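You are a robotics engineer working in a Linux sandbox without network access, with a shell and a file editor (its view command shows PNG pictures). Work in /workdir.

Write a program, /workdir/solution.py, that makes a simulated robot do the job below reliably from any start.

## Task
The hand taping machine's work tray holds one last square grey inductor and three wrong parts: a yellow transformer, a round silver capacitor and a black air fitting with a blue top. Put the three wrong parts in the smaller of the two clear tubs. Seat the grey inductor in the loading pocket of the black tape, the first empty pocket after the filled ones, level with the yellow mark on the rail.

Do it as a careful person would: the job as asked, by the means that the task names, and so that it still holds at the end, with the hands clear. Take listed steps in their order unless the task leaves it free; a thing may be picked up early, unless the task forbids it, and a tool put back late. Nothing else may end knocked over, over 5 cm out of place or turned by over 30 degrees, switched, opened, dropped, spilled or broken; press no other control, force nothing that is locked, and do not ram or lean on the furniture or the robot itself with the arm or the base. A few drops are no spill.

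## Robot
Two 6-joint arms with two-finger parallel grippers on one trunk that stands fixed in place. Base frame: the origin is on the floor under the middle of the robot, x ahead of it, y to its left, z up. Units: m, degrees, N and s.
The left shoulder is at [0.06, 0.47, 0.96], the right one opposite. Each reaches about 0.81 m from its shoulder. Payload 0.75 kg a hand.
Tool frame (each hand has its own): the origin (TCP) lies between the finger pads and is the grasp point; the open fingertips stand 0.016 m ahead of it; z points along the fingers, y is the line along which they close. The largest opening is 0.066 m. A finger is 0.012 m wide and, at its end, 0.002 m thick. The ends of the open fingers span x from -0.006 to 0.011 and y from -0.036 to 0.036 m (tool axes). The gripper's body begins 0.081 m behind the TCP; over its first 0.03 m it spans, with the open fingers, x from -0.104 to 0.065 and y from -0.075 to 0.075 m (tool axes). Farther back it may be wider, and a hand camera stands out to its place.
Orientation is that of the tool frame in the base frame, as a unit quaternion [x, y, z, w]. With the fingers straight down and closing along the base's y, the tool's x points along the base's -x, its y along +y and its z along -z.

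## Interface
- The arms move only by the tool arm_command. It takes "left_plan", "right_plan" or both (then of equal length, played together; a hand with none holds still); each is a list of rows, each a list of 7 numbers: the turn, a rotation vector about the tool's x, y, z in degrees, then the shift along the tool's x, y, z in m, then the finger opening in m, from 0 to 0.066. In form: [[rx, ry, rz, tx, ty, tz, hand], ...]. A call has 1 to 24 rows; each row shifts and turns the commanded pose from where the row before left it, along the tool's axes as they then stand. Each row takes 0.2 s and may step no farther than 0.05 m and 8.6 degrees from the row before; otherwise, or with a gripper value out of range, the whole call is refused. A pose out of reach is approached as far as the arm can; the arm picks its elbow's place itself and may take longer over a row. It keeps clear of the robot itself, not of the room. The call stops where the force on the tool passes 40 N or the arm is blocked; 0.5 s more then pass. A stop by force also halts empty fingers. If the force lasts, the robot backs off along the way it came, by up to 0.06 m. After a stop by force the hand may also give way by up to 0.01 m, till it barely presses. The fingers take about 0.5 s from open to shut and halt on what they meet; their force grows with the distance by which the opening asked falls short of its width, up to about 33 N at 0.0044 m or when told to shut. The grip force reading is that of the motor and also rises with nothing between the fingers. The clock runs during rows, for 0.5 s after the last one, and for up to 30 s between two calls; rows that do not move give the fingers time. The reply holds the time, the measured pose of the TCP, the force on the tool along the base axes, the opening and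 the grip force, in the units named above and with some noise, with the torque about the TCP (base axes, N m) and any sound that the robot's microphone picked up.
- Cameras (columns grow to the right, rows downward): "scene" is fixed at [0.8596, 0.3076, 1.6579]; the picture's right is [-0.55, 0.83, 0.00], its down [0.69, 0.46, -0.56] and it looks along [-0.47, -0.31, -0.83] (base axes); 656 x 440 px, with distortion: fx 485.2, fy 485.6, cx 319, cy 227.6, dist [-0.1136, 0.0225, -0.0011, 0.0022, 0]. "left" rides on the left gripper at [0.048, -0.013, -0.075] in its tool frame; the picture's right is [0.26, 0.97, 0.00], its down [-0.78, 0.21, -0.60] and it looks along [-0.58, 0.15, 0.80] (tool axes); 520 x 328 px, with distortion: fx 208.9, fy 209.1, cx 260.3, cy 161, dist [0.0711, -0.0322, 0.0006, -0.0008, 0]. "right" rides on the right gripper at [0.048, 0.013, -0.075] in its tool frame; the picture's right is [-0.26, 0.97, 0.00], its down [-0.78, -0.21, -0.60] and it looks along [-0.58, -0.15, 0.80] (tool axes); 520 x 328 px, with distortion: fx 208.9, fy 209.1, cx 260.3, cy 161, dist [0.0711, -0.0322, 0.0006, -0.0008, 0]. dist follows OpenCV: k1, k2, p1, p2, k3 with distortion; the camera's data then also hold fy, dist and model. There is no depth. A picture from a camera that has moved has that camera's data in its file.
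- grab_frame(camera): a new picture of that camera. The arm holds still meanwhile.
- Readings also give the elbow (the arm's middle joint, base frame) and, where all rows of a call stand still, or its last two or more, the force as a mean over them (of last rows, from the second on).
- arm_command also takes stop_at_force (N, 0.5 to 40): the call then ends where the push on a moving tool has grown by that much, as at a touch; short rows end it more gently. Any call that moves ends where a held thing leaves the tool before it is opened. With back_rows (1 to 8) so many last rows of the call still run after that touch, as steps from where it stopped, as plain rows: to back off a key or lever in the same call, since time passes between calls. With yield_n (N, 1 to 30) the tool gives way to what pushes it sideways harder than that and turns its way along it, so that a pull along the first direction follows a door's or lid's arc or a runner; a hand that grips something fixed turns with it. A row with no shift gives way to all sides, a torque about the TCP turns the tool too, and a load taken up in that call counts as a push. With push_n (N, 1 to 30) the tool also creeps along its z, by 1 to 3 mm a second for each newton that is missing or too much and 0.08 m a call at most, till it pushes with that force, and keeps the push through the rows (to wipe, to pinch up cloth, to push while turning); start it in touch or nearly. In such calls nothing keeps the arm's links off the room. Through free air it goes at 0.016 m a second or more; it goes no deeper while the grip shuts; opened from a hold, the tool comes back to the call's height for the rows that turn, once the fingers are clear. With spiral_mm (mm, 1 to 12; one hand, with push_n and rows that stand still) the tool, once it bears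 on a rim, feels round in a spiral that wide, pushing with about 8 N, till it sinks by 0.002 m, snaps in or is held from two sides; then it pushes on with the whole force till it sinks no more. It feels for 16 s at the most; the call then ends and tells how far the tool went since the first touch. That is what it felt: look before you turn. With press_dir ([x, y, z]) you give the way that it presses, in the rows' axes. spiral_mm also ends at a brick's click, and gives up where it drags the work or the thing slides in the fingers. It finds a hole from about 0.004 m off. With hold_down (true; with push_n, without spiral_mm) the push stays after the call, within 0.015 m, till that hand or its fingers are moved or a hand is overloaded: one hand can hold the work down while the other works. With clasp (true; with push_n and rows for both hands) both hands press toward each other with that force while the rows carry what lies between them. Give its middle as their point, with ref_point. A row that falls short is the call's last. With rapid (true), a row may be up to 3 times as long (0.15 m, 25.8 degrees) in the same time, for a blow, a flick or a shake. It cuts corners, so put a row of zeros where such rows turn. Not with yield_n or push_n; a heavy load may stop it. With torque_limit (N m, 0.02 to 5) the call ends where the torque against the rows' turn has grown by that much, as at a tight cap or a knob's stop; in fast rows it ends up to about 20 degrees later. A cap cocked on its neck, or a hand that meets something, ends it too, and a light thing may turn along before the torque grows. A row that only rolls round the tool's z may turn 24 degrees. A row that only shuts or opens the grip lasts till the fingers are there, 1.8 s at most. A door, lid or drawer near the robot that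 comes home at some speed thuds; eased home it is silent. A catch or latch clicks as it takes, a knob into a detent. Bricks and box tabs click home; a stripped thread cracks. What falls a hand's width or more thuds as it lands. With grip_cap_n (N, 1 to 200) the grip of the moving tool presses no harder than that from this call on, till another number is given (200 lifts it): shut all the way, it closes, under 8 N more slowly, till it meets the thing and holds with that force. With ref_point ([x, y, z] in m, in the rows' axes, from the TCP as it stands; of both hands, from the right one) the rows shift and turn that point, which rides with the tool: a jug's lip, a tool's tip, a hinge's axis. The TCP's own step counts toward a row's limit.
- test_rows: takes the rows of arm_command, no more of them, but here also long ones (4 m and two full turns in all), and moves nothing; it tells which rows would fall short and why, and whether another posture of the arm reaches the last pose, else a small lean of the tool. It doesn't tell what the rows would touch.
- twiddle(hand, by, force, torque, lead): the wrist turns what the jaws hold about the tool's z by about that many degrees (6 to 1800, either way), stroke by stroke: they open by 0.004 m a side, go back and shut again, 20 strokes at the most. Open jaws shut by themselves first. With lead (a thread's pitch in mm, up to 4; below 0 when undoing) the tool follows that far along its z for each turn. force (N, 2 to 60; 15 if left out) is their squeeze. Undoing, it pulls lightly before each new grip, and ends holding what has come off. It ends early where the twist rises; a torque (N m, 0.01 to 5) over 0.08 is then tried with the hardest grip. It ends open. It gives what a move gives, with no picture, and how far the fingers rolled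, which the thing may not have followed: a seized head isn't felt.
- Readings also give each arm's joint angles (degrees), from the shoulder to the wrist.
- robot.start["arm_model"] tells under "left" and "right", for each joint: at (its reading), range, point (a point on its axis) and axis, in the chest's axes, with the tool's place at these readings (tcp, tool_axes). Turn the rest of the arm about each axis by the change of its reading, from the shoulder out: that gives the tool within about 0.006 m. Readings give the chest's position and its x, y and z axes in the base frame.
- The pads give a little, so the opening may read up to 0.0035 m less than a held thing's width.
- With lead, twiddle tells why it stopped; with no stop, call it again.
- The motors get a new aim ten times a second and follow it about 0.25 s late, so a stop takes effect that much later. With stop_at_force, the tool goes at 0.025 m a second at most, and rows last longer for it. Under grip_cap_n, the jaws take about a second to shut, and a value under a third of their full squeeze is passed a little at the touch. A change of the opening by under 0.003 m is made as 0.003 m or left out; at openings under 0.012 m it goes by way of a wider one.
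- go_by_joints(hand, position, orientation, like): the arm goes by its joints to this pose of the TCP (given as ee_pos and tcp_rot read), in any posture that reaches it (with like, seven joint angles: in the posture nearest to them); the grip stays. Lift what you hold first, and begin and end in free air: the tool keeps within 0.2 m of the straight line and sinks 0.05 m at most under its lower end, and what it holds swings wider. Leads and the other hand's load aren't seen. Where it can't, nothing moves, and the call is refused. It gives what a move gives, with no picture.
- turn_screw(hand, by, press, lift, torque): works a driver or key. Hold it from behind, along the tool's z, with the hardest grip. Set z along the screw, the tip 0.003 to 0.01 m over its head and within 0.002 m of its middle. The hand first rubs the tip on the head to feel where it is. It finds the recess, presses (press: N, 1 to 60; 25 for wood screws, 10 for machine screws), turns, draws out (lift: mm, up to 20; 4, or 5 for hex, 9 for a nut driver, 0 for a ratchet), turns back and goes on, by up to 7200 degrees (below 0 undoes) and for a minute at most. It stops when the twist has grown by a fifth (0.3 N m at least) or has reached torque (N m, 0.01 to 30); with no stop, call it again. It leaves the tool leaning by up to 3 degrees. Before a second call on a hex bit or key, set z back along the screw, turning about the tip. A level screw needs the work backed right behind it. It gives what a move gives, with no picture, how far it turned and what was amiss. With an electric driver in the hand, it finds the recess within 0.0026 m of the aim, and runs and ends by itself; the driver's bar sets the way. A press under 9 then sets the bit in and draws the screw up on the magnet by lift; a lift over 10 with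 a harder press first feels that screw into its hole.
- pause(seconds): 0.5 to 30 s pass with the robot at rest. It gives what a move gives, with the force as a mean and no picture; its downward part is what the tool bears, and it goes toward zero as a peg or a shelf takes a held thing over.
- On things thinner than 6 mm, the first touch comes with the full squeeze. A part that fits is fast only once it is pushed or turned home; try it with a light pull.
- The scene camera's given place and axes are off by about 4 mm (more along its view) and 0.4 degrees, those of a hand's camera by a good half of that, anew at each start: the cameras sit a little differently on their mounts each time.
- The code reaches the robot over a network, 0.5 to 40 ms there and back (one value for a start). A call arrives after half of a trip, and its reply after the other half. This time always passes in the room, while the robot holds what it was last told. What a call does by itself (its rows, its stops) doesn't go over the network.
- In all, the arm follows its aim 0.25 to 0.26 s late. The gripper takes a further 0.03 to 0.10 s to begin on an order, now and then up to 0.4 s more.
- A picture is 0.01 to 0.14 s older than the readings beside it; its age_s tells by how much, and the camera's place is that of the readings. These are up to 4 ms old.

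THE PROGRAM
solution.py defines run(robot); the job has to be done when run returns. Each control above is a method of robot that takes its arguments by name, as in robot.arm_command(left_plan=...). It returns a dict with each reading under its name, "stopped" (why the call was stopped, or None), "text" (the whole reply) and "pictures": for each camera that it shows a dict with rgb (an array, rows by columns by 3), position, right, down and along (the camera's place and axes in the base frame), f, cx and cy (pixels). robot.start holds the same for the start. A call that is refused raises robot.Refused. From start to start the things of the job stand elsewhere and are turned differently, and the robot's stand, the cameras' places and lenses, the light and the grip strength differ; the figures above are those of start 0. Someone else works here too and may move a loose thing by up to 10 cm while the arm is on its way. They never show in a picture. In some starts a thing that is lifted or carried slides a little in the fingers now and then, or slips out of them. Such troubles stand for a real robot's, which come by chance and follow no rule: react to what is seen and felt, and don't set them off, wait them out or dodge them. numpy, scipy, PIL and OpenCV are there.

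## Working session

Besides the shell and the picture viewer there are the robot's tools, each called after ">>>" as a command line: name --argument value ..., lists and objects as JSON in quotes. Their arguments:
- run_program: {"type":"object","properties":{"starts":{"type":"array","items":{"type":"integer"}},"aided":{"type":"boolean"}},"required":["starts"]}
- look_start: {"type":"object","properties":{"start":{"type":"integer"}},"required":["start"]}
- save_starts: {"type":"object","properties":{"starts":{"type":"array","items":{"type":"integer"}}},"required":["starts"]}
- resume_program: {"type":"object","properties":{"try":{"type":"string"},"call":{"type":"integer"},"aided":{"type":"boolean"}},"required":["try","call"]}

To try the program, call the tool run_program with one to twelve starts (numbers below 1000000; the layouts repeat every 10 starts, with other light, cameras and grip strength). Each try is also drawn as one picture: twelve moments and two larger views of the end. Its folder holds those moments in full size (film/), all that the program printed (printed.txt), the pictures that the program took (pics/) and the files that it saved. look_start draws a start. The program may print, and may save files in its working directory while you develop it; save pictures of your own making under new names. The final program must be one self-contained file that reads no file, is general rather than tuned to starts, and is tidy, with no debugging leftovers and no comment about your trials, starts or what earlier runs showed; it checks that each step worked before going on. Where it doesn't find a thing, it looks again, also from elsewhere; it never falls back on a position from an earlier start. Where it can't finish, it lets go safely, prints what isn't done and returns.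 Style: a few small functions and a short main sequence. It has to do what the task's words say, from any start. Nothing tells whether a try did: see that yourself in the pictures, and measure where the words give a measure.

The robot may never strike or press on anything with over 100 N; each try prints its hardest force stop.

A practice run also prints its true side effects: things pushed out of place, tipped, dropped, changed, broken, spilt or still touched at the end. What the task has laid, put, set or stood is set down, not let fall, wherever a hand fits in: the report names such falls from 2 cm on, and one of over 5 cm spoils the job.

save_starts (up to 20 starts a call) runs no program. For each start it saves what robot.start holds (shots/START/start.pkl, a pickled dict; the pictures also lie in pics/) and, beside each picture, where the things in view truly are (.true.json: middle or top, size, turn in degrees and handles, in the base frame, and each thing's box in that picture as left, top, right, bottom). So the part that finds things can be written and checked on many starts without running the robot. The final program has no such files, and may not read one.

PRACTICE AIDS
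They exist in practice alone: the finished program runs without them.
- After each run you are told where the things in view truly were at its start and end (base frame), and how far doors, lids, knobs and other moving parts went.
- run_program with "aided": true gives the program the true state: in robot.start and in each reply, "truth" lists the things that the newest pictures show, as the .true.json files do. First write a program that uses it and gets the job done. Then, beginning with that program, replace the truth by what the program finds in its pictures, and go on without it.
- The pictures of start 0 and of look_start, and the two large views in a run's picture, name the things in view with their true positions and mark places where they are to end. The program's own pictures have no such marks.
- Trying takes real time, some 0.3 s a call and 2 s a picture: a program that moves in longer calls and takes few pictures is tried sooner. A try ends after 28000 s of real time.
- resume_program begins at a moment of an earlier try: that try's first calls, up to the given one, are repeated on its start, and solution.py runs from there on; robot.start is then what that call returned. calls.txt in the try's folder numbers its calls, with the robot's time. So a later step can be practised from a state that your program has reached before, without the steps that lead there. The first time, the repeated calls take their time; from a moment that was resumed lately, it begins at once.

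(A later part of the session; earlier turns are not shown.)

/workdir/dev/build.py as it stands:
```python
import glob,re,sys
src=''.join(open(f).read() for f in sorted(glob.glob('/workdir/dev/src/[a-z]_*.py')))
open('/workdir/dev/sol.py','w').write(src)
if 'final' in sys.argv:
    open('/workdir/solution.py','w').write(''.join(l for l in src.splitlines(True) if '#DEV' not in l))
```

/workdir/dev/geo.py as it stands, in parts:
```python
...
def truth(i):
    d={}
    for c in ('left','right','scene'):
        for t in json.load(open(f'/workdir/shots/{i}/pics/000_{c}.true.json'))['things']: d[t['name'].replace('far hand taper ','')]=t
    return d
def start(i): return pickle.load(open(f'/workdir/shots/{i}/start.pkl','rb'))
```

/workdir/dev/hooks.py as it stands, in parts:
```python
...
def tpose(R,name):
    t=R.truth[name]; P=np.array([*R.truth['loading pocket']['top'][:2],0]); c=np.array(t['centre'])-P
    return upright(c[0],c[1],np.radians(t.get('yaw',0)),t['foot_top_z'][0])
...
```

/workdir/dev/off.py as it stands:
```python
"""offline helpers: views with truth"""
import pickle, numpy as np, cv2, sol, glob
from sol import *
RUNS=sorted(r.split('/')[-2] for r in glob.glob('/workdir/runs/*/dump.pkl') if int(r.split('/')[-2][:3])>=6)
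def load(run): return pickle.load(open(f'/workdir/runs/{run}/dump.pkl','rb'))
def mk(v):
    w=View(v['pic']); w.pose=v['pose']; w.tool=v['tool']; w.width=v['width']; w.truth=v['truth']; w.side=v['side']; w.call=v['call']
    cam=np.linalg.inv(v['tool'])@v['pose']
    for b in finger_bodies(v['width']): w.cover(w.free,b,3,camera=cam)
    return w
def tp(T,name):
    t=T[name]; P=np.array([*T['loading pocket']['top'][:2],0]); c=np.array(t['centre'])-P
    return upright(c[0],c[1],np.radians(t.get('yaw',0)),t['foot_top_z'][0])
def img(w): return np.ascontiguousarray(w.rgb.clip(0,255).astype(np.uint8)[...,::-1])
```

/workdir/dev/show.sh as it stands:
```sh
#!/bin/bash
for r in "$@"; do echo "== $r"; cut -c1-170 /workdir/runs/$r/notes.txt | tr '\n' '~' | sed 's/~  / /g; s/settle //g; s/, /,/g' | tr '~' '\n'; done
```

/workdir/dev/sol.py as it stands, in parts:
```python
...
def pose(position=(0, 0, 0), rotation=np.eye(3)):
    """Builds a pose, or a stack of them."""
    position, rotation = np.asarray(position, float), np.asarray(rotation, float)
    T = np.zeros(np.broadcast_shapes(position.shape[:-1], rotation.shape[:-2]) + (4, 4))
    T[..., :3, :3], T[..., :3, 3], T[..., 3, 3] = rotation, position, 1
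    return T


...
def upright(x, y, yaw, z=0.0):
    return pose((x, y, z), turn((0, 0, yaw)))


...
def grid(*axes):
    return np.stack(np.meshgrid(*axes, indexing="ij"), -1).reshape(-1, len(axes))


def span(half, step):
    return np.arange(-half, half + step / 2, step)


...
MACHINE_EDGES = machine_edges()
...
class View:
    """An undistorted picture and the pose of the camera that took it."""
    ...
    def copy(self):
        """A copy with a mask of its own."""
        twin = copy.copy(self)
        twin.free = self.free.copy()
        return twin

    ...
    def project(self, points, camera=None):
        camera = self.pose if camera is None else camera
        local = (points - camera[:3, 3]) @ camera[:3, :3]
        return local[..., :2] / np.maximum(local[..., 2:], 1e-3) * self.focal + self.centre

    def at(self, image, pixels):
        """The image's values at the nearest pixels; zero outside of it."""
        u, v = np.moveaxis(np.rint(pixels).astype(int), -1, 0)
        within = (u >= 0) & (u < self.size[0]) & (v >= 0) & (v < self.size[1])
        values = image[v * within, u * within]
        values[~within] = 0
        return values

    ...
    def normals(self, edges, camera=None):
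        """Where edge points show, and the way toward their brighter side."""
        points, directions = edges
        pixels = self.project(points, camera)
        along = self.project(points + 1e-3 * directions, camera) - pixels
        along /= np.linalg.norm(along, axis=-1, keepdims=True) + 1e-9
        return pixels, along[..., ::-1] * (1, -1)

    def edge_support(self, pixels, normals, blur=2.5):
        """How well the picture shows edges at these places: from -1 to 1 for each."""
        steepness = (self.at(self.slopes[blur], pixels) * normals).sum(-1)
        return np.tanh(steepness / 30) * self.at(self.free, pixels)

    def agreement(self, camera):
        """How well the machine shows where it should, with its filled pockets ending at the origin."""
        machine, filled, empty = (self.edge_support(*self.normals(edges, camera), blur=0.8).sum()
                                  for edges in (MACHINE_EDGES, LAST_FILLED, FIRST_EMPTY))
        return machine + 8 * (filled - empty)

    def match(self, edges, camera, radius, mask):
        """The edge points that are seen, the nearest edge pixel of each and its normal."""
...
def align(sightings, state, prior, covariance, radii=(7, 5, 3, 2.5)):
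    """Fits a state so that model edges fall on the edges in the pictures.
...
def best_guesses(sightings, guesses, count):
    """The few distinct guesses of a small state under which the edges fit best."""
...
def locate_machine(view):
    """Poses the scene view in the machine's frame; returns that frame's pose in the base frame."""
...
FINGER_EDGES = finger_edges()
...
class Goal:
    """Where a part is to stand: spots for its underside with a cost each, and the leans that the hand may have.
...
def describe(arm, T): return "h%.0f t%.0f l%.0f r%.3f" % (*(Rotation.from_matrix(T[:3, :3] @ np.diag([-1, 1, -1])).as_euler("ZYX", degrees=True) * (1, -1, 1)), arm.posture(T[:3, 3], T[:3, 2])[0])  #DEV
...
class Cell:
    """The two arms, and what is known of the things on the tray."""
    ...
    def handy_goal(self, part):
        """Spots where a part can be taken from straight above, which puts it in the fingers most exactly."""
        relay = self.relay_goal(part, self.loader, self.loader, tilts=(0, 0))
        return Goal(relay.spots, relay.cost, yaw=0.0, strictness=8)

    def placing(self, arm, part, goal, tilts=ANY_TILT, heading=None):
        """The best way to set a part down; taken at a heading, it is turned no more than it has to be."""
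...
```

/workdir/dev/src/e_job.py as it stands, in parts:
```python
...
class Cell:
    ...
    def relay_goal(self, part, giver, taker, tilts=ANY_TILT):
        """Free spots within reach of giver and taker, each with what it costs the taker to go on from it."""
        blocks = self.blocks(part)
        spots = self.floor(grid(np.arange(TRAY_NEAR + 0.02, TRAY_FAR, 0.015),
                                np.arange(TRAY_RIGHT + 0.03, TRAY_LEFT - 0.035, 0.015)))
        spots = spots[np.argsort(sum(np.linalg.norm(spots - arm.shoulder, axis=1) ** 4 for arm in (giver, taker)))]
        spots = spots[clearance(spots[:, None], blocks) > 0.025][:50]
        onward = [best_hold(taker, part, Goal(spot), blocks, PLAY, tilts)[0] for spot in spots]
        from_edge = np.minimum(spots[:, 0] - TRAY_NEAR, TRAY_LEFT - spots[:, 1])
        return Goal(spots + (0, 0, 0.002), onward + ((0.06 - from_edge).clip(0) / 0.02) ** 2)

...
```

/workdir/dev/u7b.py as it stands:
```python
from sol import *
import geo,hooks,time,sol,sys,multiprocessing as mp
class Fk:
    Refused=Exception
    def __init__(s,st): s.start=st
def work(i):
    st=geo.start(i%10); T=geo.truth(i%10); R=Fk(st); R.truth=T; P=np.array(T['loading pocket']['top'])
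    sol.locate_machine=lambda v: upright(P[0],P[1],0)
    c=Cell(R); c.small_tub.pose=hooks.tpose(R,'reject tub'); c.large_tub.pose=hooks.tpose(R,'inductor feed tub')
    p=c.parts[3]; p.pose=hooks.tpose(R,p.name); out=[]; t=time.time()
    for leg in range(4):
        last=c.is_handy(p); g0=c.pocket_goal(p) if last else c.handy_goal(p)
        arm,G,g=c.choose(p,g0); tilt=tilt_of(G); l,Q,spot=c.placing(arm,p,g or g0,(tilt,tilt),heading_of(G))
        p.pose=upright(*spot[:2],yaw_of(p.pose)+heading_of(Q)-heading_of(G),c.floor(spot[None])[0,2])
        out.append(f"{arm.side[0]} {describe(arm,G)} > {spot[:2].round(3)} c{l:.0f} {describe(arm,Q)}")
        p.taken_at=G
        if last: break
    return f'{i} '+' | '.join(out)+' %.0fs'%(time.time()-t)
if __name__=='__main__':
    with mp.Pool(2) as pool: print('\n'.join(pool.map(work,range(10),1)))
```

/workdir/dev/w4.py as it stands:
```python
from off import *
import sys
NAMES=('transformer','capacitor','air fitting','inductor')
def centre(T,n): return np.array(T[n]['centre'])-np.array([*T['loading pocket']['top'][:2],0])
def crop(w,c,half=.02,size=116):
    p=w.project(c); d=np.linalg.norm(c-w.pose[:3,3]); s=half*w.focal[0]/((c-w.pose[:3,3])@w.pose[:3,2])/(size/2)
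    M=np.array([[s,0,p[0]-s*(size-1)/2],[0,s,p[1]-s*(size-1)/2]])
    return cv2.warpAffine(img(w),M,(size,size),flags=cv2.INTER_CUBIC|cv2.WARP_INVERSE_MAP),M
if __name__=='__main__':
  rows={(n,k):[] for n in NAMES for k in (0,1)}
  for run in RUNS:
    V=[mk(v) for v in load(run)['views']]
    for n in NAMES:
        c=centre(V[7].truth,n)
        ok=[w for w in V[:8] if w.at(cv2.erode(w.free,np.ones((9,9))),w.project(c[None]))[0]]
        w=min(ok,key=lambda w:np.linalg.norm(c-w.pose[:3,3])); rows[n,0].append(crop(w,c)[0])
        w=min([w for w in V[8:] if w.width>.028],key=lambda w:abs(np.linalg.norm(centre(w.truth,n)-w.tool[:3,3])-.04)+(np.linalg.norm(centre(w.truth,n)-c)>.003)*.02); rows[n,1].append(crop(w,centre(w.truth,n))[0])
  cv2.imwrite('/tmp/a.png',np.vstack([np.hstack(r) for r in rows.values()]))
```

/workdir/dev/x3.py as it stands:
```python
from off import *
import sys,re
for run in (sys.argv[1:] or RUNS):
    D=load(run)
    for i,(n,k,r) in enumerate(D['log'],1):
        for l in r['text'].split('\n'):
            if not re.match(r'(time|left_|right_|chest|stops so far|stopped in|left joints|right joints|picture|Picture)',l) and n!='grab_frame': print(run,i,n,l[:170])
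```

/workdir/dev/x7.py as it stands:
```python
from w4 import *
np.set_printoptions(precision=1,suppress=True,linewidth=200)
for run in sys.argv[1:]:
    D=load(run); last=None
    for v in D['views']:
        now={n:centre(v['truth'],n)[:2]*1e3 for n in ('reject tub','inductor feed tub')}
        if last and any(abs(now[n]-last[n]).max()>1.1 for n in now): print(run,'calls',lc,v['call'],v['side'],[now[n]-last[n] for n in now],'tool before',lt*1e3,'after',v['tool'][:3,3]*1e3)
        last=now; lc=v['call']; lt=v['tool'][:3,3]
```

```bash
cd /workdir/dev; sed -i 's/TRAY_LEFT - 0.035, 0.015/TRAY_LEFT - 0.03, 0.015/' src/e_job.py; python3 build.py; python3 u7b.py | tail -4
```

```text
6 l h-69 t36 l0 r0.547 > [0.155 0.048] c4 h-75 t33 l0 r0.500 | l h0 t7 l0 r0.563 > [0. 0.] c1 h0 t7 l0 r0.479 1s
7 l h-76 t26 l-0 r0.548 > [0.14  0.033] c2 h-82 t26 l-0 r0.497 | l h0 t-0 l0 r0.552 > [0. 0.] c1 h0 t-0 l0 r0.460 1s
8 l h-69 t50 l0 r0.588 > [0.155 0.063] c23 h-75 t33 l0 r0.560 | l h0 t23 l0 r0.574 > [0. 0.] c1 h0 t23 l0 r0.511 0s
9 l h-69 t36 l0 r0.543 > [0.155 0.063] c4 h-75 t33 l0 r0.495 | l h0 t3 l0 r0.565 > [0. 0.] c1 h0 t3 l-0 r0.487 1s
```

```bash
cd /workdir/dev; cat > y5.py <<'EOF'
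from sol import *
import geo,hooks,sol
class Fk:
    Refused=Exception
    def __init__(s,st): s.start=st
i=8
st=geo.start(i); T=geo.truth(i); R=Fk(st); R.truth=T; P=np.array(T['loading pocket']['top'])
sol.locate_machine=lambda v: upright(P[0],P[1],0)
c=Cell(R); c.small_tub.pose=hooks.tpose(R,'reject tub'); c.large_tub.pose=hooks.tpose(R,'inductor feed tub')
p=c.parts[3]; p.pose=hooks.tpose(R,p.name); g=c.handy_goal(p); print(c.large_tub.pose[:2,3])
for s,k in zip(g.spots,g.cost):
    if k<25:
        l,Q,_=c.placing(c.loader,p,Goal(s),(np.radians(49),)*2); print(s[:2].round(3),'%.1f %.1f'%(k,l),describe(c.loader,Q) if Q is not None else '')
EOF
python3 y5.py
```

```text
[0.16  0.033]
[0.08  0.168] 4.2 12.9 h15 t36 l0 r0.438
[0.08  0.153] 5.4 17.3 h-30 t33 l0 r0.416
[0.095 0.168] 2.5 12.9 h15 t40 l0 r0.444
[0.11  0.168] 2.9 16.1 h0 t36 l0 r0.441
[0.125 0.168] 3.2 17.4 h-7 t40 l-0 r0.437
[0.14  0.168] 3.2 18.7 h-15 t36 l0 r0.454
[0.155 0.168] 17.3 19.5 h-15 t36 l0 r0.467
[0.125 0.078] 6.1 38.8 h-97 t30 l0 r0.569
[0.14  0.093] 7.5 31.0 h15 t26 l-0 r0.552
[0.125 0.063] 14.1 37.3 h-97 t33 l0 r0.571
[0.14  0.078] 5.2 21.9 h-82 t26 l0 r0.564
[0.125 0.048] 24.5 36.6 h-105 t36 l0 r0.590
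[0.155 0.093] 21.3 19.1 h15 t33 l0 r0.550
[0.14  0.063] 6.3 18.0 h-90 t30 l-0 r0.576
[0.155 0.078] 7.7 15.3 h8 t33 l-0 r0.548
[0.14  0.048] 9.2 15.6 h-90 t33 l0 r0.578
[0.155 0.063] 7.2 15.0 h-75 t33 l-0 r0.560
[0.14  0.033] 14.1 17.3 h-90 t36 l0 r0.579
[0.17  0.078] 10.9 11.6 h0 t40 l0 r0.534
[0.155 0.048] 9.3 14.5 h-75 t33 l-0 r0.567
[0.17  0.063] 10.0 10.9 h0 t40 l0 r0.543
[0.155 0.033] 11.5 14.6 h-75 t33 l-0 r0.574
[0.185 0.078] 14.8 14.3 h0 t33 l0 r0.562
[0.17  0.048] 12.1 10.8 h0 t40 l0 r0.553
[0.185 0.063] 13.4 14.0 h-22 t33 l-0 r0.553
[0.155 0.018] 16.1 13.3 h-75 t36 l0 r0.574
[0.17  0.033] 14.3 10.8 h0 t40 l0 r0.563
[0.185 0.048] 16.4 12.5 h-45 t36 l-0 r0.553
[0.17  0.018] 17.3 10.5 h-67 t43 l-0 r0.561
[0.185 0.033] 18.3 12.1 h-52 t36 l-0 r0.565
```

>>> run_program --starts '[58,68,46,41,50,39]' --aided true

```text
start 58: the program ran to its end; ended at 377 s after 223 calls; force stops 0; side effects: none; picture: runs/017_start58/film.png
truly, at the start (base frame, m): transformer middle [0.537, -0.078, 0.803], turned 70.0 degrees; far hand taper reject tub middle [0.671, -0.14, 0.826], turned 84.0 degrees; capacitor middle [0.58, -0.183, 0.804], turned -56.0 degrees; air fitting middle [0.618, 0.224, 0.807], turned 21.0 degrees; inductor middle [0.629, 0.034, 0.807], turned -84.0 degrees; far hand taper loading pocket top [0.44, 0.06, 0.802], turned -90.0 degrees; far hand taper feed button middle [0.358, -0.11, 0.778], slid to -0.0 (shut 0.0, open 0.004); inductor feed tub middle [0.6, 0.093, 0.818], turned -86.0 degrees
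truly, at the end (base frame, m): transformer middle [0.688, -0.158, 0.807], turned -12.0 degrees; far hand taper reject tub middle [0.671, -0.14, 0.826], turned 84.0 degrees; capacitor middle [0.706, -0.117, 0.808], turned -104.0 degrees; air fitting middle [0.67, -0.123, 0.811], turned -29.0 degrees; inductor middle [0.442, 0.058, 0.809], turned -90.0 degrees; far hand taper loading pocket top [0.44, 0.06, 0.802], turned -90.0 degrees; far hand taper sealing head middle [0.44, 0.56, 0.834], slid to -0.0 (shut 0.0, open 0.011); far hand taper feed button middle [0.358, -0.11, 0.778], slid to -0.0 (shut 0.0, open 0.004)
truly, parts that move: far hand taper feed button slides from 0 (shut) to 4 (open) mm: -0 at the start, -0 to -0 on the way, -0 at the end; far hand taper sealing head slides from 0 (shut) to 11 (open) mm: -0 at the start, -0 to -0 on the way, -0 at the end; far hand taper heat dial turns from 0 (shut) to 210 (open) degrees: 140 at the start, 140 to 140 on the way, 140 at the end

start 68: the program ran to its end; ended at 341 s after 193 calls; force stops 0; side effects: none; picture: runs/017_start68/film.png
truly, at the start (base frame, m): transformer middle [0.537, -0.078, 0.803], turned 70.0 degrees; far hand taper reject tub middle [0.671, -0.14, 0.826], turned 84.0 degrees; capacitor middle [0.58, -0.183, 0.804], turned -55.0 degrees; air fitting middle [0.618, 0.224, 0.807], turned 21.0 degrees; inductor middle [0.629, 0.035, 0.807], turned -84.0 degrees; far hand taper loading pocket top [0.44, 0.06, 0.802], turned -90.0 degrees; far hand taper feed button middle [0.358, -0.11, 0.778], slid to -0.0 (shut 0.0, open 0.004); inductor feed tub middle [0.6, 0.093, 0.818], turned -86.0 degrees
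truly, at the end (base frame, m): transformer middle [0.681, -0.158, 0.807], turned -2.0 degrees; far hand taper reject tub middle [0.671, -0.14, 0.826], turned 84.0 degrees; capacitor middle [0.661, -0.091, 0.808], turned -2.0 degrees; air fitting middle [0.683, -0.135, 0.811], turned -58.0 degrees; inductor middle [0.44, 0.057, 0.809], turned 2.0 degrees; far hand taper loading pocket top [0.44, 0.06, 0.802], turned -90.0 degrees; far hand taper feed button middle [0.358, -0.11, 0.778], slid to -0.0 (shut 0.0, open 0.004)
truly, parts that move: far hand taper feed button slides from 0 (shut) to 4 (open) mm: -0 at the start, -0 to -0 on the way, -0 at the end; far hand taper sealing head slides from 0 (shut) to 11 (open) mm: -0 at the start, -0 to -0 on the way, -0 at the end; far hand taper heat dial turns from 0 (shut) to 210 (open) degrees: 140 at the start, 140 to 140 on the way, 140 at the end; far hand taper emergency stop button slides from 0 (shut) to 12 (open) mm: 0 at the start, 0 to 0 on the way, 0 at the end

start 46: the program ran to its end; ended at 315 s after 183 calls; force stops 0; side effects: none; picture: runs/017_start46/film.png
truly, at the start (base frame, m): transformer middle [0.541, -0.126, 0.803], turned 129.0 degrees; far hand taper reject tub middle [0.635, -0.081, 0.826], turned -93.0 degrees; capacitor middle [0.49, -0.073, 0.804], turned -96.0 degrees; air fitting middle [0.562, 0.295, 0.807], turned 82.0 degrees; inductor middle [0.579, 0.086, 0.807], turned -84.0 degrees; far hand taper loading pocket top [0.39, 0.11, 0.802], turned -90.0 degrees; far hand taper feed button middle [0.308, -0.06, 0.778], slid to -0.0 (shut 0.0, open 0.004); inductor feed tub middle [0.55, 0.144, 0.818], turned -86.0 degrees
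truly, at the end (base frame, m): transformer middle [0.645, -0.098, 0.807], turned 179.0 degrees; far hand taper reject tub middle [0.634, -0.081, 0.826], turned -93.0 degrees; capacitor middle [0.651, -0.062, 0.808], turned -81.0 degrees; air fitting middle [0.626, -0.065, 0.811], turned 92.0 degrees; inductor middle [0.389, 0.107, 0.809], turned -90.0 degrees; far hand taper loading pocket top [0.39, 0.11, 0.802], turned -90.0 degrees; far hand taper feed button middle [0.308, -0.06, 0.778], slid to -0.0 (shut 0.0, open 0.004); narrow carrier tape reel middle [0.459, -0.63, 0.828], turned 90.0 degrees; far hand taper supply spindle middle [0.468, -0.63, 0.83], turned to -0.1 degrees (shut 0.0, open 360.0); inductor feed tub middle [0.55, 0.144, 0.818], turned -86.0 degrees
truly, parts that move: far hand taper feed button slides from 0 (shut) to 4 (open) mm: -0 at the start, -0 to -0 on the way, -0 at the end; far hand taper supply spindle turns from 0 (shut) to 360 (open) degrees: -0.1 at the start, -0.1 to -0.1 on the way, -0.1 at the end; far hand taper sealing head slides from 0 (shut) to 11 (open) mm: -0 at the start, -0 to -0 on the way, -0 at the end; far hand taper heat dial turns from 0 (shut) to 210 (open) degrees: 140 at the start, 140 to 140 on the way, 140 at the end; far hand taper power switch turns from -25 (shut) to 25 (open) degrees: 25 at the start, 25 to 25 on the way, 25 at the end

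start 41: the program ran to its end; ended at 283 s after 164 calls; force stops 0; side effects: none; picture: runs/017_start41/film.png
truly, at the start (base frame, m): transformer middle [0.501, 0.029, 0.803], turned 107.0 degrees; far hand taper reject tub middle [0.62, -0.007, 0.826], turned -177.0 degrees; capacitor middle [0.473, -0.1, 0.804], turned 108.0 degrees; air fitting middle [0.582, 0.326, 0.807], turned -136.0 degrees; inductor middle [0.579, 0.122, 0.807], turned -84.0 degrees; far hand taper loading pocket top [0.39, 0.16, 0.802], turned -90.0 degrees; far hand taper feed button middle [0.308, -0.01, 0.778], slid to -0.0 (shut 0.0, open 0.004); inductor feed tub middle [0.55, 0.18, 0.818], turned -86.0 degrees
truly, at the end (base frame, m): transformer middle [0.606, 0.025, 0.807], turned 168.0 degrees; far hand taper reject tub middle [0.62, -0.007, 0.826], turned -177.0 degrees; capacitor middle [0.621, 0.006, 0.808], turned 12.0 degrees; air fitting middle [0.662, -0.023, 0.809], turned 179.0 degrees; inductor middle [0.392, 0.16, 0.809], turned -88.0 degrees; far hand taper loading pocket top [0.39, 0.16, 0.802], turned -90.0 degrees; narrow carrier tape reel middle [0.459, -0.58, 0.828], turned 90.0 degrees; far hand taper sealing head middle [0.39, 0.66, 0.834], slid to -0.0 (shut 0.0, open 0.011); inductor feed tub middle [0.55, 0.18, 0.818], turned -86.0 degrees; far hand taper feed button middle [0.308, -0.01, 0.778], slid to -0.0 (shut 0.0, open 0.004); far hand taper power switch middle [0.577, 0.66, 0.975], turned to 25.0 degrees (shut -25.0, open 25.0); far hand taper heat dial middle [0.579, 0.65, 0.885], turned to 140.0 degrees (shut 0.0, open 210.0)
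truly, parts that move: far hand taper feed button slides from 0 (shut) to 4 (open) mm: -0 at the start, -0 to -0 on the way, -0 at the end; far hand taper supply spindle turns from 0 (shut) to 360 (open) degrees: -0.1 at the start, -0.1 to -0.1 on the way, -0.1 at the end; far hand taper sealing head slides from 0 (shut) to 11 (open) mm: -0 at the start, -0 to -0 on the way, -0 at the end; far hand taper power switch turns from -25 (shut) to 25 (open) degrees: 25 at the start, 25 to 25 on the way, 25 at the end; far hand taper heat dial turns from 0 (shut) to 210 (open) degrees: 140 at the start, 140 to 140 on the way, 140 at the end; far hand taper emergency stop button slides from 0 (shut) to 12 (open) mm: 0 at the start, 0 to 0 on the way, 0 at the end

start 50: the program ran to its end; ended at 326 s after 185 calls; force stops 0; side effects: none; picture: runs/017_start50/film.png
truly, at the start (base frame, m): transformer middle [0.495, -0.035, 0.803], turned 8.0 degrees; far hand taper reject tub middle [0.616, -0.064, 0.826], turned -106.0 degrees; capacitor middle [0.462, -0.103, 0.804], turned -44.0 degrees; air fitting middle [0.59, 0.289, 0.807], turned -19.0 degrees; inductor middle [0.542, 0.102, 0.807], turned -84.0 degrees; far hand taper loading pocket top [0.39, 0.16, 0.802], turned -90.0 degrees; far hand taper feed button middle [0.308, -0.01, 0.778], slid to -0.0 (shut 0.0, open 0.004); inductor feed tub middle [0.514, 0.16, 0.818], turned -86.0 degrees
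truly, at the end (base frame, m): transformer middle [0.628, -0.079, 0.807], turned 76.0 degrees; far hand taper reject tub middle [0.616, -0.064, 0.826], turned -106.0 degrees; capacitor middle [0.644, -0.046, 0.808], turned -137.0 degrees; air fitting middle [0.616, -0.038, 0.811], turned -66.0 degrees; inductor middle [0.392, 0.16, 0.809], turned -90.0 degrees; far hand taper loading pocket top [0.39, 0.16, 0.802], turned -90.0 degrees; narrow carrier tape reel middle [0.459, -0.58, 0.828], turned 90.0 degrees; inductor feed tub middle [0.514, 0.16, 0.818], turned -86.0 degrees; far hand taper sealing head middle [0.39, 0.66, 0.834], slid to -0.0 (shut 0.0, open 0.011); far hand taper feed button middle [0.308, -0.01, 0.778], slid to -0.0 (shut 0.0, open 0.004)
truly, parts that move: far hand taper feed button slides from 0 (shut) to 4 (open) mm: -0 at the start, -0 to -0 on the way, -0 at the end; far hand taper supply spindle turns from 0 (shut) to 360 (open) degrees: -0.1 at the start, -0.1 to -0.1 on the way, -0.1 at the end; far hand taper sealing head slides from 0 (shut) to 11 (open) mm: -0 at the start, -0 to -0 on the way, -0 at the end; far hand taper heat dial turns from 0 (shut) to 210 (open) degrees: 140 at the start, 140 to 140 on the way, 140 at the end; far hand taper power switch turns from -25 (shut) to 25 (open) degrees: 25 at the start, 25 to 25 on the way, 25 at the end; far hand taper emergency stop button slides from 0 (shut) to 12 (open) mm: 0 at the start, 0 to 0 on the way, 0 at the end

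start 39: the program ran to its end; ended at 636 s after 391 calls; force stops 0; side effects: none; picture: runs/017_start39/film.png
truly, at the start (base frame, m): transformer middle [0.471, -0.109, 0.803], turned -61.0 degrees; far hand taper reject tub middle [0.646, -0.104, 0.826], turned 84.0 degrees; capacitor middle [0.465, 0.013, 0.804], turned -42.0 degrees; air fitting middle [0.458, 0.291, 0.807], turned 100.0 degrees; inductor middle [0.579, 0.094, 0.807], turned -84.0 degrees; far hand taper loading pocket top [0.39, 0.11, 0.802], turned -90.0 degrees; far hand taper feed button middle [0.308, -0.06, 0.778], slid to -0.0 (shut 0.0, open 0.004); inductor feed tub middle [0.55, 0.152, 0.818], turned -86.0 degrees
truly, at the end (base frame, m): far hand taper reject tub middle [0.645, -0.104, 0.826], turned 84.0 degrees; capacitor middle [0.659, -0.063, 0.808], turned 91.0 degrees; air fitting middle [0.503, 0.204, 0.729], turned 116.0 degrees; inductor middle [0.394, 0.109, 0.809], turned -90.0 degrees; far hand taper loading pocket top [0.39, 0.11, 0.802], turned -90.0 degrees; narrow carrier tape reel middle [0.459, -0.63, 0.828], turned 90.0 degrees; far hand taper feed button middle [0.308, -0.06, 0.778], slid to -0.0 (shut 0.0, open 0.004); far hand taper supply spindle middle [0.468, -0.63, 0.83], turned to -0.1 degrees (shut 0.0, open 360.0); inductor feed tub middle [0.556, 0.149, 0.818], turned -86.0 degrees
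truly, parts that move: far hand taper feed button slides from 0 (shut) to 4 (open) mm: -0 at the start, -0 to -0 on the way, -0 at the end; far hand taper supply spindle turns from 0 (shut) to 360 (open) degrees: -0.1 at the start, -0.1 to -0.1 on the way, -0.1 at the end; far hand taper sealing head slides from 0 (shut) to 11 (open) mm: -0 at the start, -0 to -0 on the way, -0 at the end; far hand taper power switch turns from -25 (shut) to 25 (open) degrees: 25 at the start, 25 to 25 on the way, 25 at the end; far hand taper heat dial turns from 0 (shut) to 210 (open) degrees: 140 at the start, 140 to 140 on the way, 140 at the end; far hand taper emergency stop button slides from 0 (shut) to 12 (open) mm: 0 at the start, 0 to 0 on the way, 0 at the end
Trying the air fitting again: the fingers are empty.
Trying the air fitting again: the fingers are empty.
Trying the air fitting again: the fingers are empty.
Trying the air fitting again: the fingers are empty.
Trying the air fitting again: the fingers are empty.
Gave up putting the air fitting in the small tub: the hands cannot reach it or its goal.
Gave up putting the air fitting in the small tub: the hands cannot reach it or its goal.
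Not done: the air fitting was not seen in the small tub.
```

```bash
cd /workdir/dev; ./show.sh 017_start39 | sed -n '/^pick.*air/,$p' | cut -c1-330 | head -8; python3 x3.py 017_start58 017_start68 017_start46 017_start41 017_start50 017_start39 | cut -c1-160; python3 x7.py 017_start39 017_start46; cat > y6.py <<'EOF'
from w4 import *
np.set_printoptions(precision=1,suppress=True,linewidth=200)
run,name,n=sys.argv[1],[n for n in NAMES if n.startswith(sys.argv[2])][0],int(sys.argv[3])
D=load(run); ims=[]
V=D['views']; k=[i for i,v in enumerate(V) if np.linalg.norm(v['tool'][:3,3]-centre(v['truth'],name))<.07][int(sys.argv[4]) if len(sys.argv)>4 else 0]
for v in V[k:k+n]:
    w=mk(v); c=centre(v['truth'],name); im=img(w)[24:-24,24:-24].copy()
    p=w.project(c)-24; cv2.circle(im,tuple(p.astype(int)),24,(0,0,255),1)
    cv2.putText(im,'c%d'%(v['call']),(2,12),0,.42,(0,0,255),1); ims.append(cv2.resize(im,(440,278)))
    print(v['call'],'part',c*1e3,v['truth'][name].get('tilt'),'tool',v['tool'][:3,3]*1e3,'w%.1f'%(v['width']*1e3))
cv2.imwrite('/tmp/a.png',np.vstack([np.hstack(ims[i:i+3]) for i in range(0,n,3)]))
EOF
python3 y6.py 017_start39 air 3
```

```text
pick left air fitting h15 t23 l0 r0.374 see air r0 s0.80 [0.079,0.181] 8 err(11.0,0.0,-2)
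pick left air fitting h15 t23 l0 r0.381 see air r0 s0.81 [0.079,0.181] -10 err(11.0,0.0,-20) [-1.5,-0.1,-0.9] see air r0 s0.79 [0.08,0.182] -36 err(12.5,0.5,44) [-0.4,0.7,0.9]
MISHAP the fingers are empty small tub 35.5 37.7 err(-1.0,-1.0,-0) large tub 39.9 43.7 err(2.0,-1.0,-0) see air r0 s0.81 [0.071,0.181] 30 err(2.0,-0.5,20) see ind r0 s0.87 [0.191,-0.019] 3 err(2.0,-3.0,-3)
pick left air fitting h15 t23 l0 r0.376 see air r0 s0.81 [0.075,0.183] 13 err(6.0,1.5,3) [-1.6,-0.1,-1.1] see air r0 s0.79 [0.075,0.183] -8 err(6.0,1.5,-18) [-0.4,0.5,0.9]
MISHAP the fingers are empty small tub 36.6 39.2 err(-1.0,-1.0,-0) large tub 40.2 43.9 err(1.0,0.0,0) see air r0 s0.77 [0.07,0.181] 5 err(2.0,1.0,-10) see ind r0 s0.94 [0.191,-0.019] 3 err(1.5,-3.0,-3)
pick left air fitting h15 t23 l0 r0.377 see air r0 s0.82 [0.074,0.182] 12 err(6.0,1.5,-3) [-1.3,1.3,-2.3] see air r0 s0.82 [0.075,0.182] 9 err(7.0,1.5,-6) [-0.7,0.3,0.1]
MISHAP the fingers are empty small tub 36.8 39.5 err(-1.0,-1.0,-0) large tub 40.4 44.0 err(2.0,0.0,-1) see air r0 s0.82 [0.067,0.18] 70 err(1.5,1.5,-35) see ind r0 s0.95 [0.191,-0.018] 8 err(1.5,-2.5,2)
pick left air fitting h8 t23 l-0 r0.368 see air r0 s0.75 [0.071,0.179] 46 err(6.0,1.0,31) [-0.1,0.2,-0.2] see air r0 s0.79 [0.072,0.179] 88 err(6.5,1.0,-17) [1.3,0.3,1.9]
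017_start39 calls 346 354 left [array([0., 0.]), array([5., 4.])] tool before [186.9 -22.  838.8] after [156.5  77.9 867.7]
017_start39 calls 367 376 left [array([0., 0.]), array([ 1., -7.])] tool before [160.4  83.8 837.8] after [  5.8  -0.3 866.8]
91 part [ 68. 181. 807.] 0 tool [ 70.8 180.9 871.5] w32.0
95 part [ 68. 181. 807.] 0 tool [ 80.  179.9 871.5] w32.0
97 part [ 68. 181. 807.] 0 tool [ 77.4 180.6 842.6] w32.0
```

View /tmp/a.png

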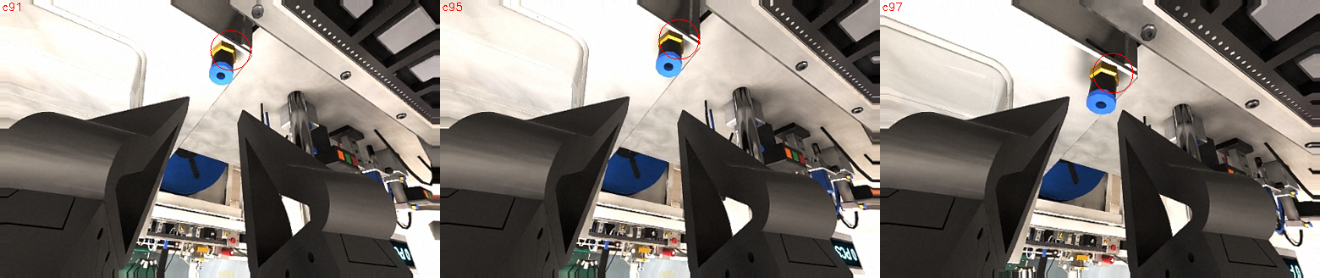

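```bash
cd /workdir/dev; ./show.sh 017_start39 | sed -n '2,3p' | cut -c1-400; cat > y7.py <<'EOF'
from w4 import *
np.set_printoptions(precision=1,suppress=True,linewidth=200)
D=load(sys.argv[1]); V=D['views']; ims=[]
calls=[int(a) for a in sys.argv[2:]]
for v in V:
    if v['side']!='left' or v['call']>135: continue
    w=mk(v); pts,found,nrm=w.match(MACHINE_EDGES,w.pose,3,w.free); r=((w.project(pts)-found)*nrm).sum(1)
    vis=w.at(w.free,w.project(MACHINE_EDGES[0])).sum()
    print(v['call'],'n',len(pts),'/',vis,'rms%.2f'%r.std(),'agree%.0f'%w.agreement(w.pose),np.degrees(v['error'][:6]),v['error'][6:]*1e3)
    if v['call'] in calls:
        im=cv2.resize(img(w),None,fx=1.15,fy=1.15)
        for p in w.project(MACHINE_EDGES[0]): 
            if abs(p).max()<2000: cv2.circle(im,tuple((p*1.15).round().astype(int)),1,(0,0,255),-1)
        for p in w.project(FINGER_EDGES[0]@v['tool'][:3,:3].T+v['tool'][:3,3]): cv2.circle(im,tuple((p*1.15).round().astype(int)),1,(0,255,0),-1)
        ims.append(im)
if ims: cv2.imwrite('/tmp/a.png',np.hstack(ims))
EOF
python3 y7.py 017_start39 91 $(python3 -c "
from off import *
print([v['call'] for v in load('017_start39')['views'] if v['side']=='left'][2])")
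```

```text
left cal [2.1,-0.5,1.0,-3.4,1.2,3.6] [10.4,1.6,12.3,2.0,0.2,6.0] 837 764
right cal [-1.1,-0.4,0.1,2.9,1.1,4.1] [4.9,4.0,-0.6,0.4,-1.8,-0.0] 616 493 small tub 36.0 25.3 err(-1.0,0.0,-0) large tub 38.5 25.3 err(2.0,-1.0,0) see air r0 s0.73 [0.07,0.182] 63 err(2.0,1.0,-37) see tra r0 s0.81 [0.082,-0.219] 118 err(0.5,0.0,-1) see ind r0 s0.78 [0.191,-0.02] 6 err(2.0,-4.5,0) see cap r0 s0.75 [0.076,-0.098] 47 err(0.5,-1.0,-1)
4 n 299 / 315 rms0.61 agree284 [ 2.1 -0.6  1.  -3.4  1.1  3.6] [ 9.7  1.7 12.6  2.   0.2  6. ]
7 n 289 / 311 rms0.42 agree374 [ 2.  -0.5  1.  -3.4  1.   3.4] [ 9.5  2.  12.5  2.   0.2  6. ]
10 n 102 / 114 rms0.50 agree103 [ 2.  -0.6  1.  -3.3  1.1  3.3] [ 9.3  1.9 12.7  2.   0.2  6. ]
13 n 47 / 47 rms0.32 agree44 [ 2.  -0.6  1.  -3.3  1.1  3.3] [ 9.2  1.9 12.8  2.   0.2  6. ]
16 n 87 / 95 rms0.86 agree76 [ 2.  -0.4  1.  -3.4  1.2  3.4] [ 8.8  2.  12.6  2.   0.2  5.9]
91 n 17 / 43 rms0.62 agree16 [ 2.  -0.5  0.8 -3.5  1.2  3.4] [ 9.5  1.8 11.6  2.   0.2  6. ]
95 n 7 / 31 rms0.06 agree8 [ 2.  -0.5  0.9 -3.5  1.2  3.3] [ 9.5  1.8 11.6  2.   0.2  6. ]
97 n 8 / 32 rms0.07 agree7 [ 2.  -0.5  0.9 -3.5  1.2  3.3] [ 9.5  1.8 11.7  2.   0.2  6. ]
103 n 307 / 320 rms0.53 agree339 [ 2.  -0.7  0.9 -3.5  1.1  3.5] [ 9.2  2.  11.6  2.   0.2  6. ]
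106 n 295 / 319 rms0.44 agree374 [ 1.9 -0.6  1.  -3.5  1.   3.4] [ 8.8  2.2 11.4  2.   0.2  5.9]
109 n 127 / 135 rms0.43 agree126 [ 2.  -0.7  1.  -3.4  1.1  3.2] [ 8.7  2.  11.4  2.   0.2  5.9]
112 n 54 / 54 rms0.29 agree50 [ 1.9 -0.7  1.  -3.5  1.2  3.2] [ 8.5  2.  11.4  2.   0.2  5.9]
115 n 89 / 92 rms0.70 agree79 [ 1.8 -0.5  1.  -3.5  1.3  3.3] [ 8.   2.  11.1  2.   0.2  5.9]
```

View /tmp/a.png

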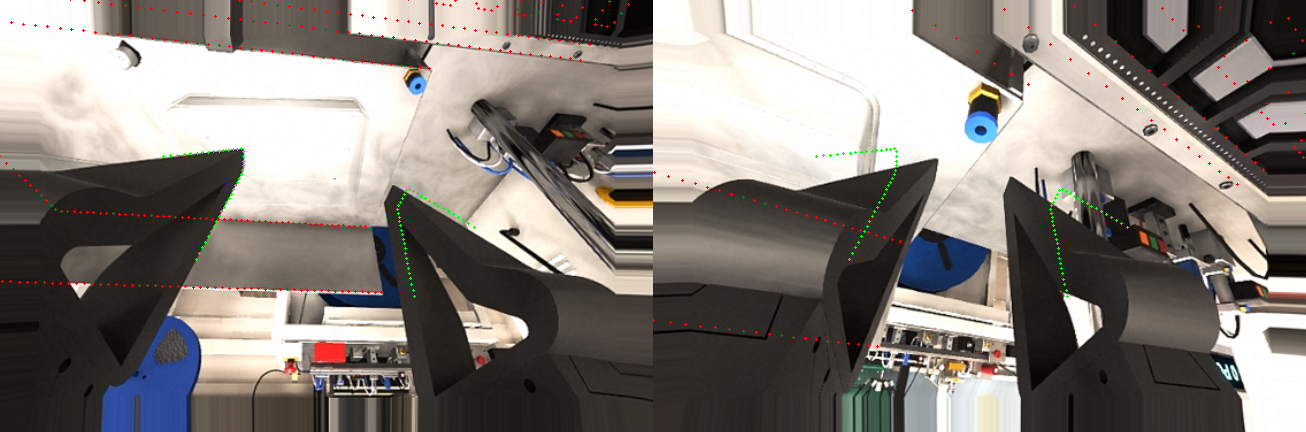

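```bash
cd /workdir/dev; cat > y8.py <<'EOF'
from w4 import *
import multiprocessing as mp
np.set_printoptions(precision=1,suppress=True,linewidth=200)
def work(run):
    D=load(run); out=run
    for side in ('left','right'):
        vs=[v for v in D['views'][:10] if v['side']==side]; W=[mk(v) for v in vs]
        e0=vs[0]['error'][9:]; mount=pose(-e0)@np.linalg.inv(vs[0]['tool'])@vs[0]['pose']
        cam=lambda s: pose(s)@mount
        F=[(w,FINGER_EDGES,w.inside,cam) for w in W]
        for w in W: w.free=w.inside
        sup=lambda s: np.mean([w.edge_support(*w.normals(FINGER_EDGES,cam(s)),blur=.8).mean() for w in W])
        g=best_guesses(F,grid(*[span(.009,.001)]*3),4)
        fits=[align(F,s,np.zeros(3),np.eye(3)*.003**2,(4,3,2.5))[0] for s in g]
        best=max(fits,key=sup)
        out+=' | %s used %s %.2f best %s %.2f k%d%s'%(side[0],e0*1e3,sup(e0),best*1e3,sup(best),np.argmax([round(sup(f),2) for f in fits]),' !!!' if abs(best-e0).max()>.001 else '')
    return out
if __name__=='__main__':
    with mp.Pool(2) as pool: print('\n'.join(pool.map(work,[r for r in RUNS if r>='012'],1)))
EOF
python3 y8.py | sed 's/  */ /g; s/\[ /[/g; s/ \]/]/g; s/start//'
```

```text
013_22 | l used [0.9 1.5 -0.6] 0.88 best [0.9 1.5 -0.6] 0.88 k0 | r used [0.2 -0.9 0.6] 0.82 best [0.2 -0.9 0.6] 0.82 k0
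013_23 | l used [1.9 0.4 -1.6] 0.85 best [1.8 0.4 -1.6] 0.85 k0 | r used [-2.4 2. 0.4] 0.86 best [-2.4 2. 0.3] 0.86 k0
013_24 | l used [1.5 -0.9 -2.2] 0.87 best [1.4 -0.9 -2.2] 0.87 k0 | r used [-0.8 1.5 1.4] 0.88 best [-0.7 1.5 1.3] 0.88 k0
013_25 | l used [-1.6 -0.4 0.6] 0.87 best [-1.6 -0.4 0.6] 0.87 k0 | r used [2. 3.4 -4.3] 0.87 best [2. 3.4 -4.3] 0.87 k0
013_26 | l used [2.1 -0.2 0.5] 0.81 best [2.1 -0.2 0.5] 0.81 k0 | r used [-1.7 -0.1 4.9] 0.83 best [-1.6 -0.1 4.8] 0.83 k0
013_27 | l used [-1.5 -0.7 1.4] 0.86 best [-1.5 -0.7 1.4] 0.86 k0 | r used [-0.8 0.7 -2.5] 0.84 best [-0.8 0.7 -2.4] 0.84 k0
013_28 | l used [1.5 -2.7 -1.2] 0.91 best [1.5 -2.7 -1.3] 0.91 k0 | r used [0.8 -1.4 -2.8] 0.86 best [0.8 -1.4 -2.7] 0.86 k0
013_29 | l used [2.7 -1.8 -6.] 0.88 best [2.7 -1.8 -6.] 0.88 k0 | r used [-0.3 0.7 0.1] 0.87 best [-0.3 0.7 0.] 0.87 k0
014_30 | l used [-2.6 2.7 1.3] 0.89 best [-2.6 2.7 1.3] 0.89 k0 | r used [3.5 -0.1 -3.8] 0.88 best [3.5 -0.1 -3.8] 0.88 k0
014_31 | l used [-3.1 0.4 4.1] 0.90 best [-3.1 0.4 4.2] 0.90 k0 | r used [1.6 0.8 -2.9] 0.86 best [1.6 0.8 -3.] 0.86 k0
014_33 | l used [-1.5 1.3 3.8] 0.86 best [-1.5 1.3 3.8] 0.86 k0 | r used [-1.4 -0.8 2.5] 0.85 best [-1.4 -0.8 2.4] 0.86 k0
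014_34 | l used [1. -0.6 -0.2] 0.87 best [1. -0.6 -0.1] 0.87 k0 | r used [2.3 -0.2 -0.9] 0.86 best [2.3 -0.2 -0.9] 0.86 k0
014_38 | l used [-3.9 0.2 4.] 0.86 best [-3.9 0.2 4.] 0.86 k0 | r used [-0.1 1. -1.7] 0.87 best [-0.1 1. -1.7] 0.87 k0
015_32 | l used [0.4 -0.7 -2.2] 0.88 best [0.4 -0.7 -2.2] 0.88 k0 | r used [2.8 0.6 -2.] 0.83 best [2.8 0.6 -2.] 0.83 k0
015_37 | l used [-0.7 3.2 1.6] 0.82 best [-0.8 3.2 1.6] 0.82 k0 | r used [1.4 0.4 -1.3] 0.89 best [1.4 0.4 -1.3] 0.89 k0
015_40 | l used [0.6 2.7 -0.7] 0.85 best [0.5 2.7 -0.7] 0.85 k0 | r used [0.3 0.5 -4.5] 0.85 best [0.3 0.5 -4.5] 0.85 k0
016_36 | l used [1.7 -0.4 -1.1] 0.87 best [1.7 -0.4 -0.9] 0.87 k0 | r used [-3.6 1.4 1.1] 0.87 best [-3.6 1.4 1.2] 0.87 k0
016_42 | l used [-2. 1.2 0.3] 0.87 best [-2. 1.2 0.3] 0.87 k0 | r used [0.9 0.1 -2.7] 0.82 best [0.9 0.1 -2.6] 0.82 k0
016_48 | l used [0.1 2.8 3.5] 0.89 best [0.1 2.8 3.5] 0.89 k0 | r used [-3.7 -0.9 2.6] 0.84 best [-3.7 -0.9 2.7] 0.84 k0
017_39 | l used [2. 0.2 6.] 0.56 best [6.6 2.3 -4.2] 0.84 k0 !!! | r used [0.4 -1.8 -0.] 0.86 best [0.4 -1.8 -0.] 0.86 k0
017_41 | l used [2.2 0.4 -0.9] 0.87 best [2.1 0.4 -0.9] 0.87 k0 | r used [-2.4 -1.1 -0.] 0.87 best [-2.4 -1.1 -0.] 0.87 k0
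017_46 | l used [-0. 1.2 -1.1] 0.86 best [-0. 1.2 -1.1] 0.87 k0 | r used [-0.8 -0.8 1.3] 0.87 best [-0.8 -0.8 1.3] 0.87 k0
017_50 | l used [-0.9 2.6 5.7] 0.84 best [-0.9 2.6 5.7] 0.84 k0 | r used [-2.8 0. -2.] 0.88 best [-2.8 0. -2.] 0.88 k0
017_58 | l used [-0.1 1.4 -2.1] 0.86 best [-0.1 1.4 -2.2] 0.86 k0 | r used [4.4 0.3 -5.4] 0.87 best [4.4 0.3 -5.4] 0.87 k0
017_68 | l used [0.7 2.2 -0.5] 0.86 best [0.7 2.2 -0.5] 0.86 k0 | r used [0.8 0.1 -1.6] 0.87 best [0.8 0.1 -1.5] 0.87 k0
```

```bash
cd /workdir/dev; python3 - <<'EOF'
import glob,re,numpy as np,ast
rows=[]
for f in sorted(glob.glob('/workdir/runs/01[0-7]*/notes.txt')):
    for l in open(f):
        m=re.match(r'(left|right) cal (\[.*?\]) (\[.*?\]) (\d+) (\d+)',l)
        if m: rows.append((f.split('/')[-2],m[1],ast.literal_eval(m[2]),ast.literal_eval(m[3]),int(m[4]),int(m[5])))
np.set_printoptions(precision=1,suppress=True,linewidth=200)
J=np.array([r[2] for r in rows]); S=np.array([r[3] for r in rows]); print(len(rows)); print('sd',J.std(0),'max',abs(J).max(0)); print('sd',S.std(0),'max',abs(S).max(0))
print([(r[0],r[1][0],r[3][1]) for r in rows if abs(r[3][1])>15])
print(sorted((r[4]-r[5],r[4],r[0],r[1][0]) for r in rows)[:6])
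EOF
cat > y9.py <<'EOF'
from w4 import *
import multiprocessing as mp,geo
def work(key):
    if isinstance(key,str): D=load(key); st=D['start']; P=D['views'][-1]['truth']['loading pocket']['top']
    else: st=geo.start(key); P=geo.truth(key)['loading pocket']['top']
    v=View(st['pictures']['scene']); M=locate_machine(v)
    f=sorted(v.fits,reverse=True)
    e=(M[:2,3]-P[:2])*1e3
    return '%s e(%.0f,%.0f) %s'%(key,*e,' '.join('%.0f@%.0f'%(a,(y-P[1])*1e3) for a,x,y in f[:4])) if abs(e).max()>20 or [a for a,x,y in f if abs(y-M[1,3])>.02][0]>f[0][0]-25 else None
if __name__=='__main__':
    with mp.Pool(2) as pool: r=pool.map(work,[r for r in RUNS if r>='012']+list(range(20)),1)
    print(len(r)); print('\n'.join(x for x in r if x))
EOF
python3 y9.py
```

```text
66
sd [0.8 0.4 0.6 2.4 1.4 2.5] max [2.2 1.2 1.8 7.3 3.2 7.2]
sd [ 6.8 14.1  2.4  1.8  1.5  2.8] max [22.6 80.9 12.3  4.4  3.6  6. ]
[('014_start30', 'l', -80.9), ('014_start30', 'r', -75.1)]
[(29, 838, '011_start21', 'l'), (34, 880, '010_start8', 'l'), (34, 904, '013_start28', 'l'), (39, 860, '010_start21', 'l'), (40, 874, '011_start8', 'l'), (42, 756, '011_start10', 'l')]
45
014_start30 e(-9,-78) 281@-78 267@-113 257@-42 252@-89
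017_start58 e(-16,-4) 157@-4 132@-45 126@65 118@-73
3 e(-18,41) 288@41 283@3 278@78 237@-31
```

```bash
cd /workdir/dev; cat > y10.py <<'EOF'
from w4 import *
ims=[]
for run in ('014_start30','017_start58'):
    D=load(run); v=View(D['start']['pictures']['scene']); locate_machine(v); im=img(v)
    for p in v.project(MACHINE_EDGES[0])[::2]: cv2.circle(im,tuple(p.round().astype(int)),1,(0,0,255),-1)
    ims.append(im[24:-24,24:-24])
cv2.imwrite('/tmp/a.png',np.hstack(ims))
EOF
python3 y10.py
```

```text
(no output)
```

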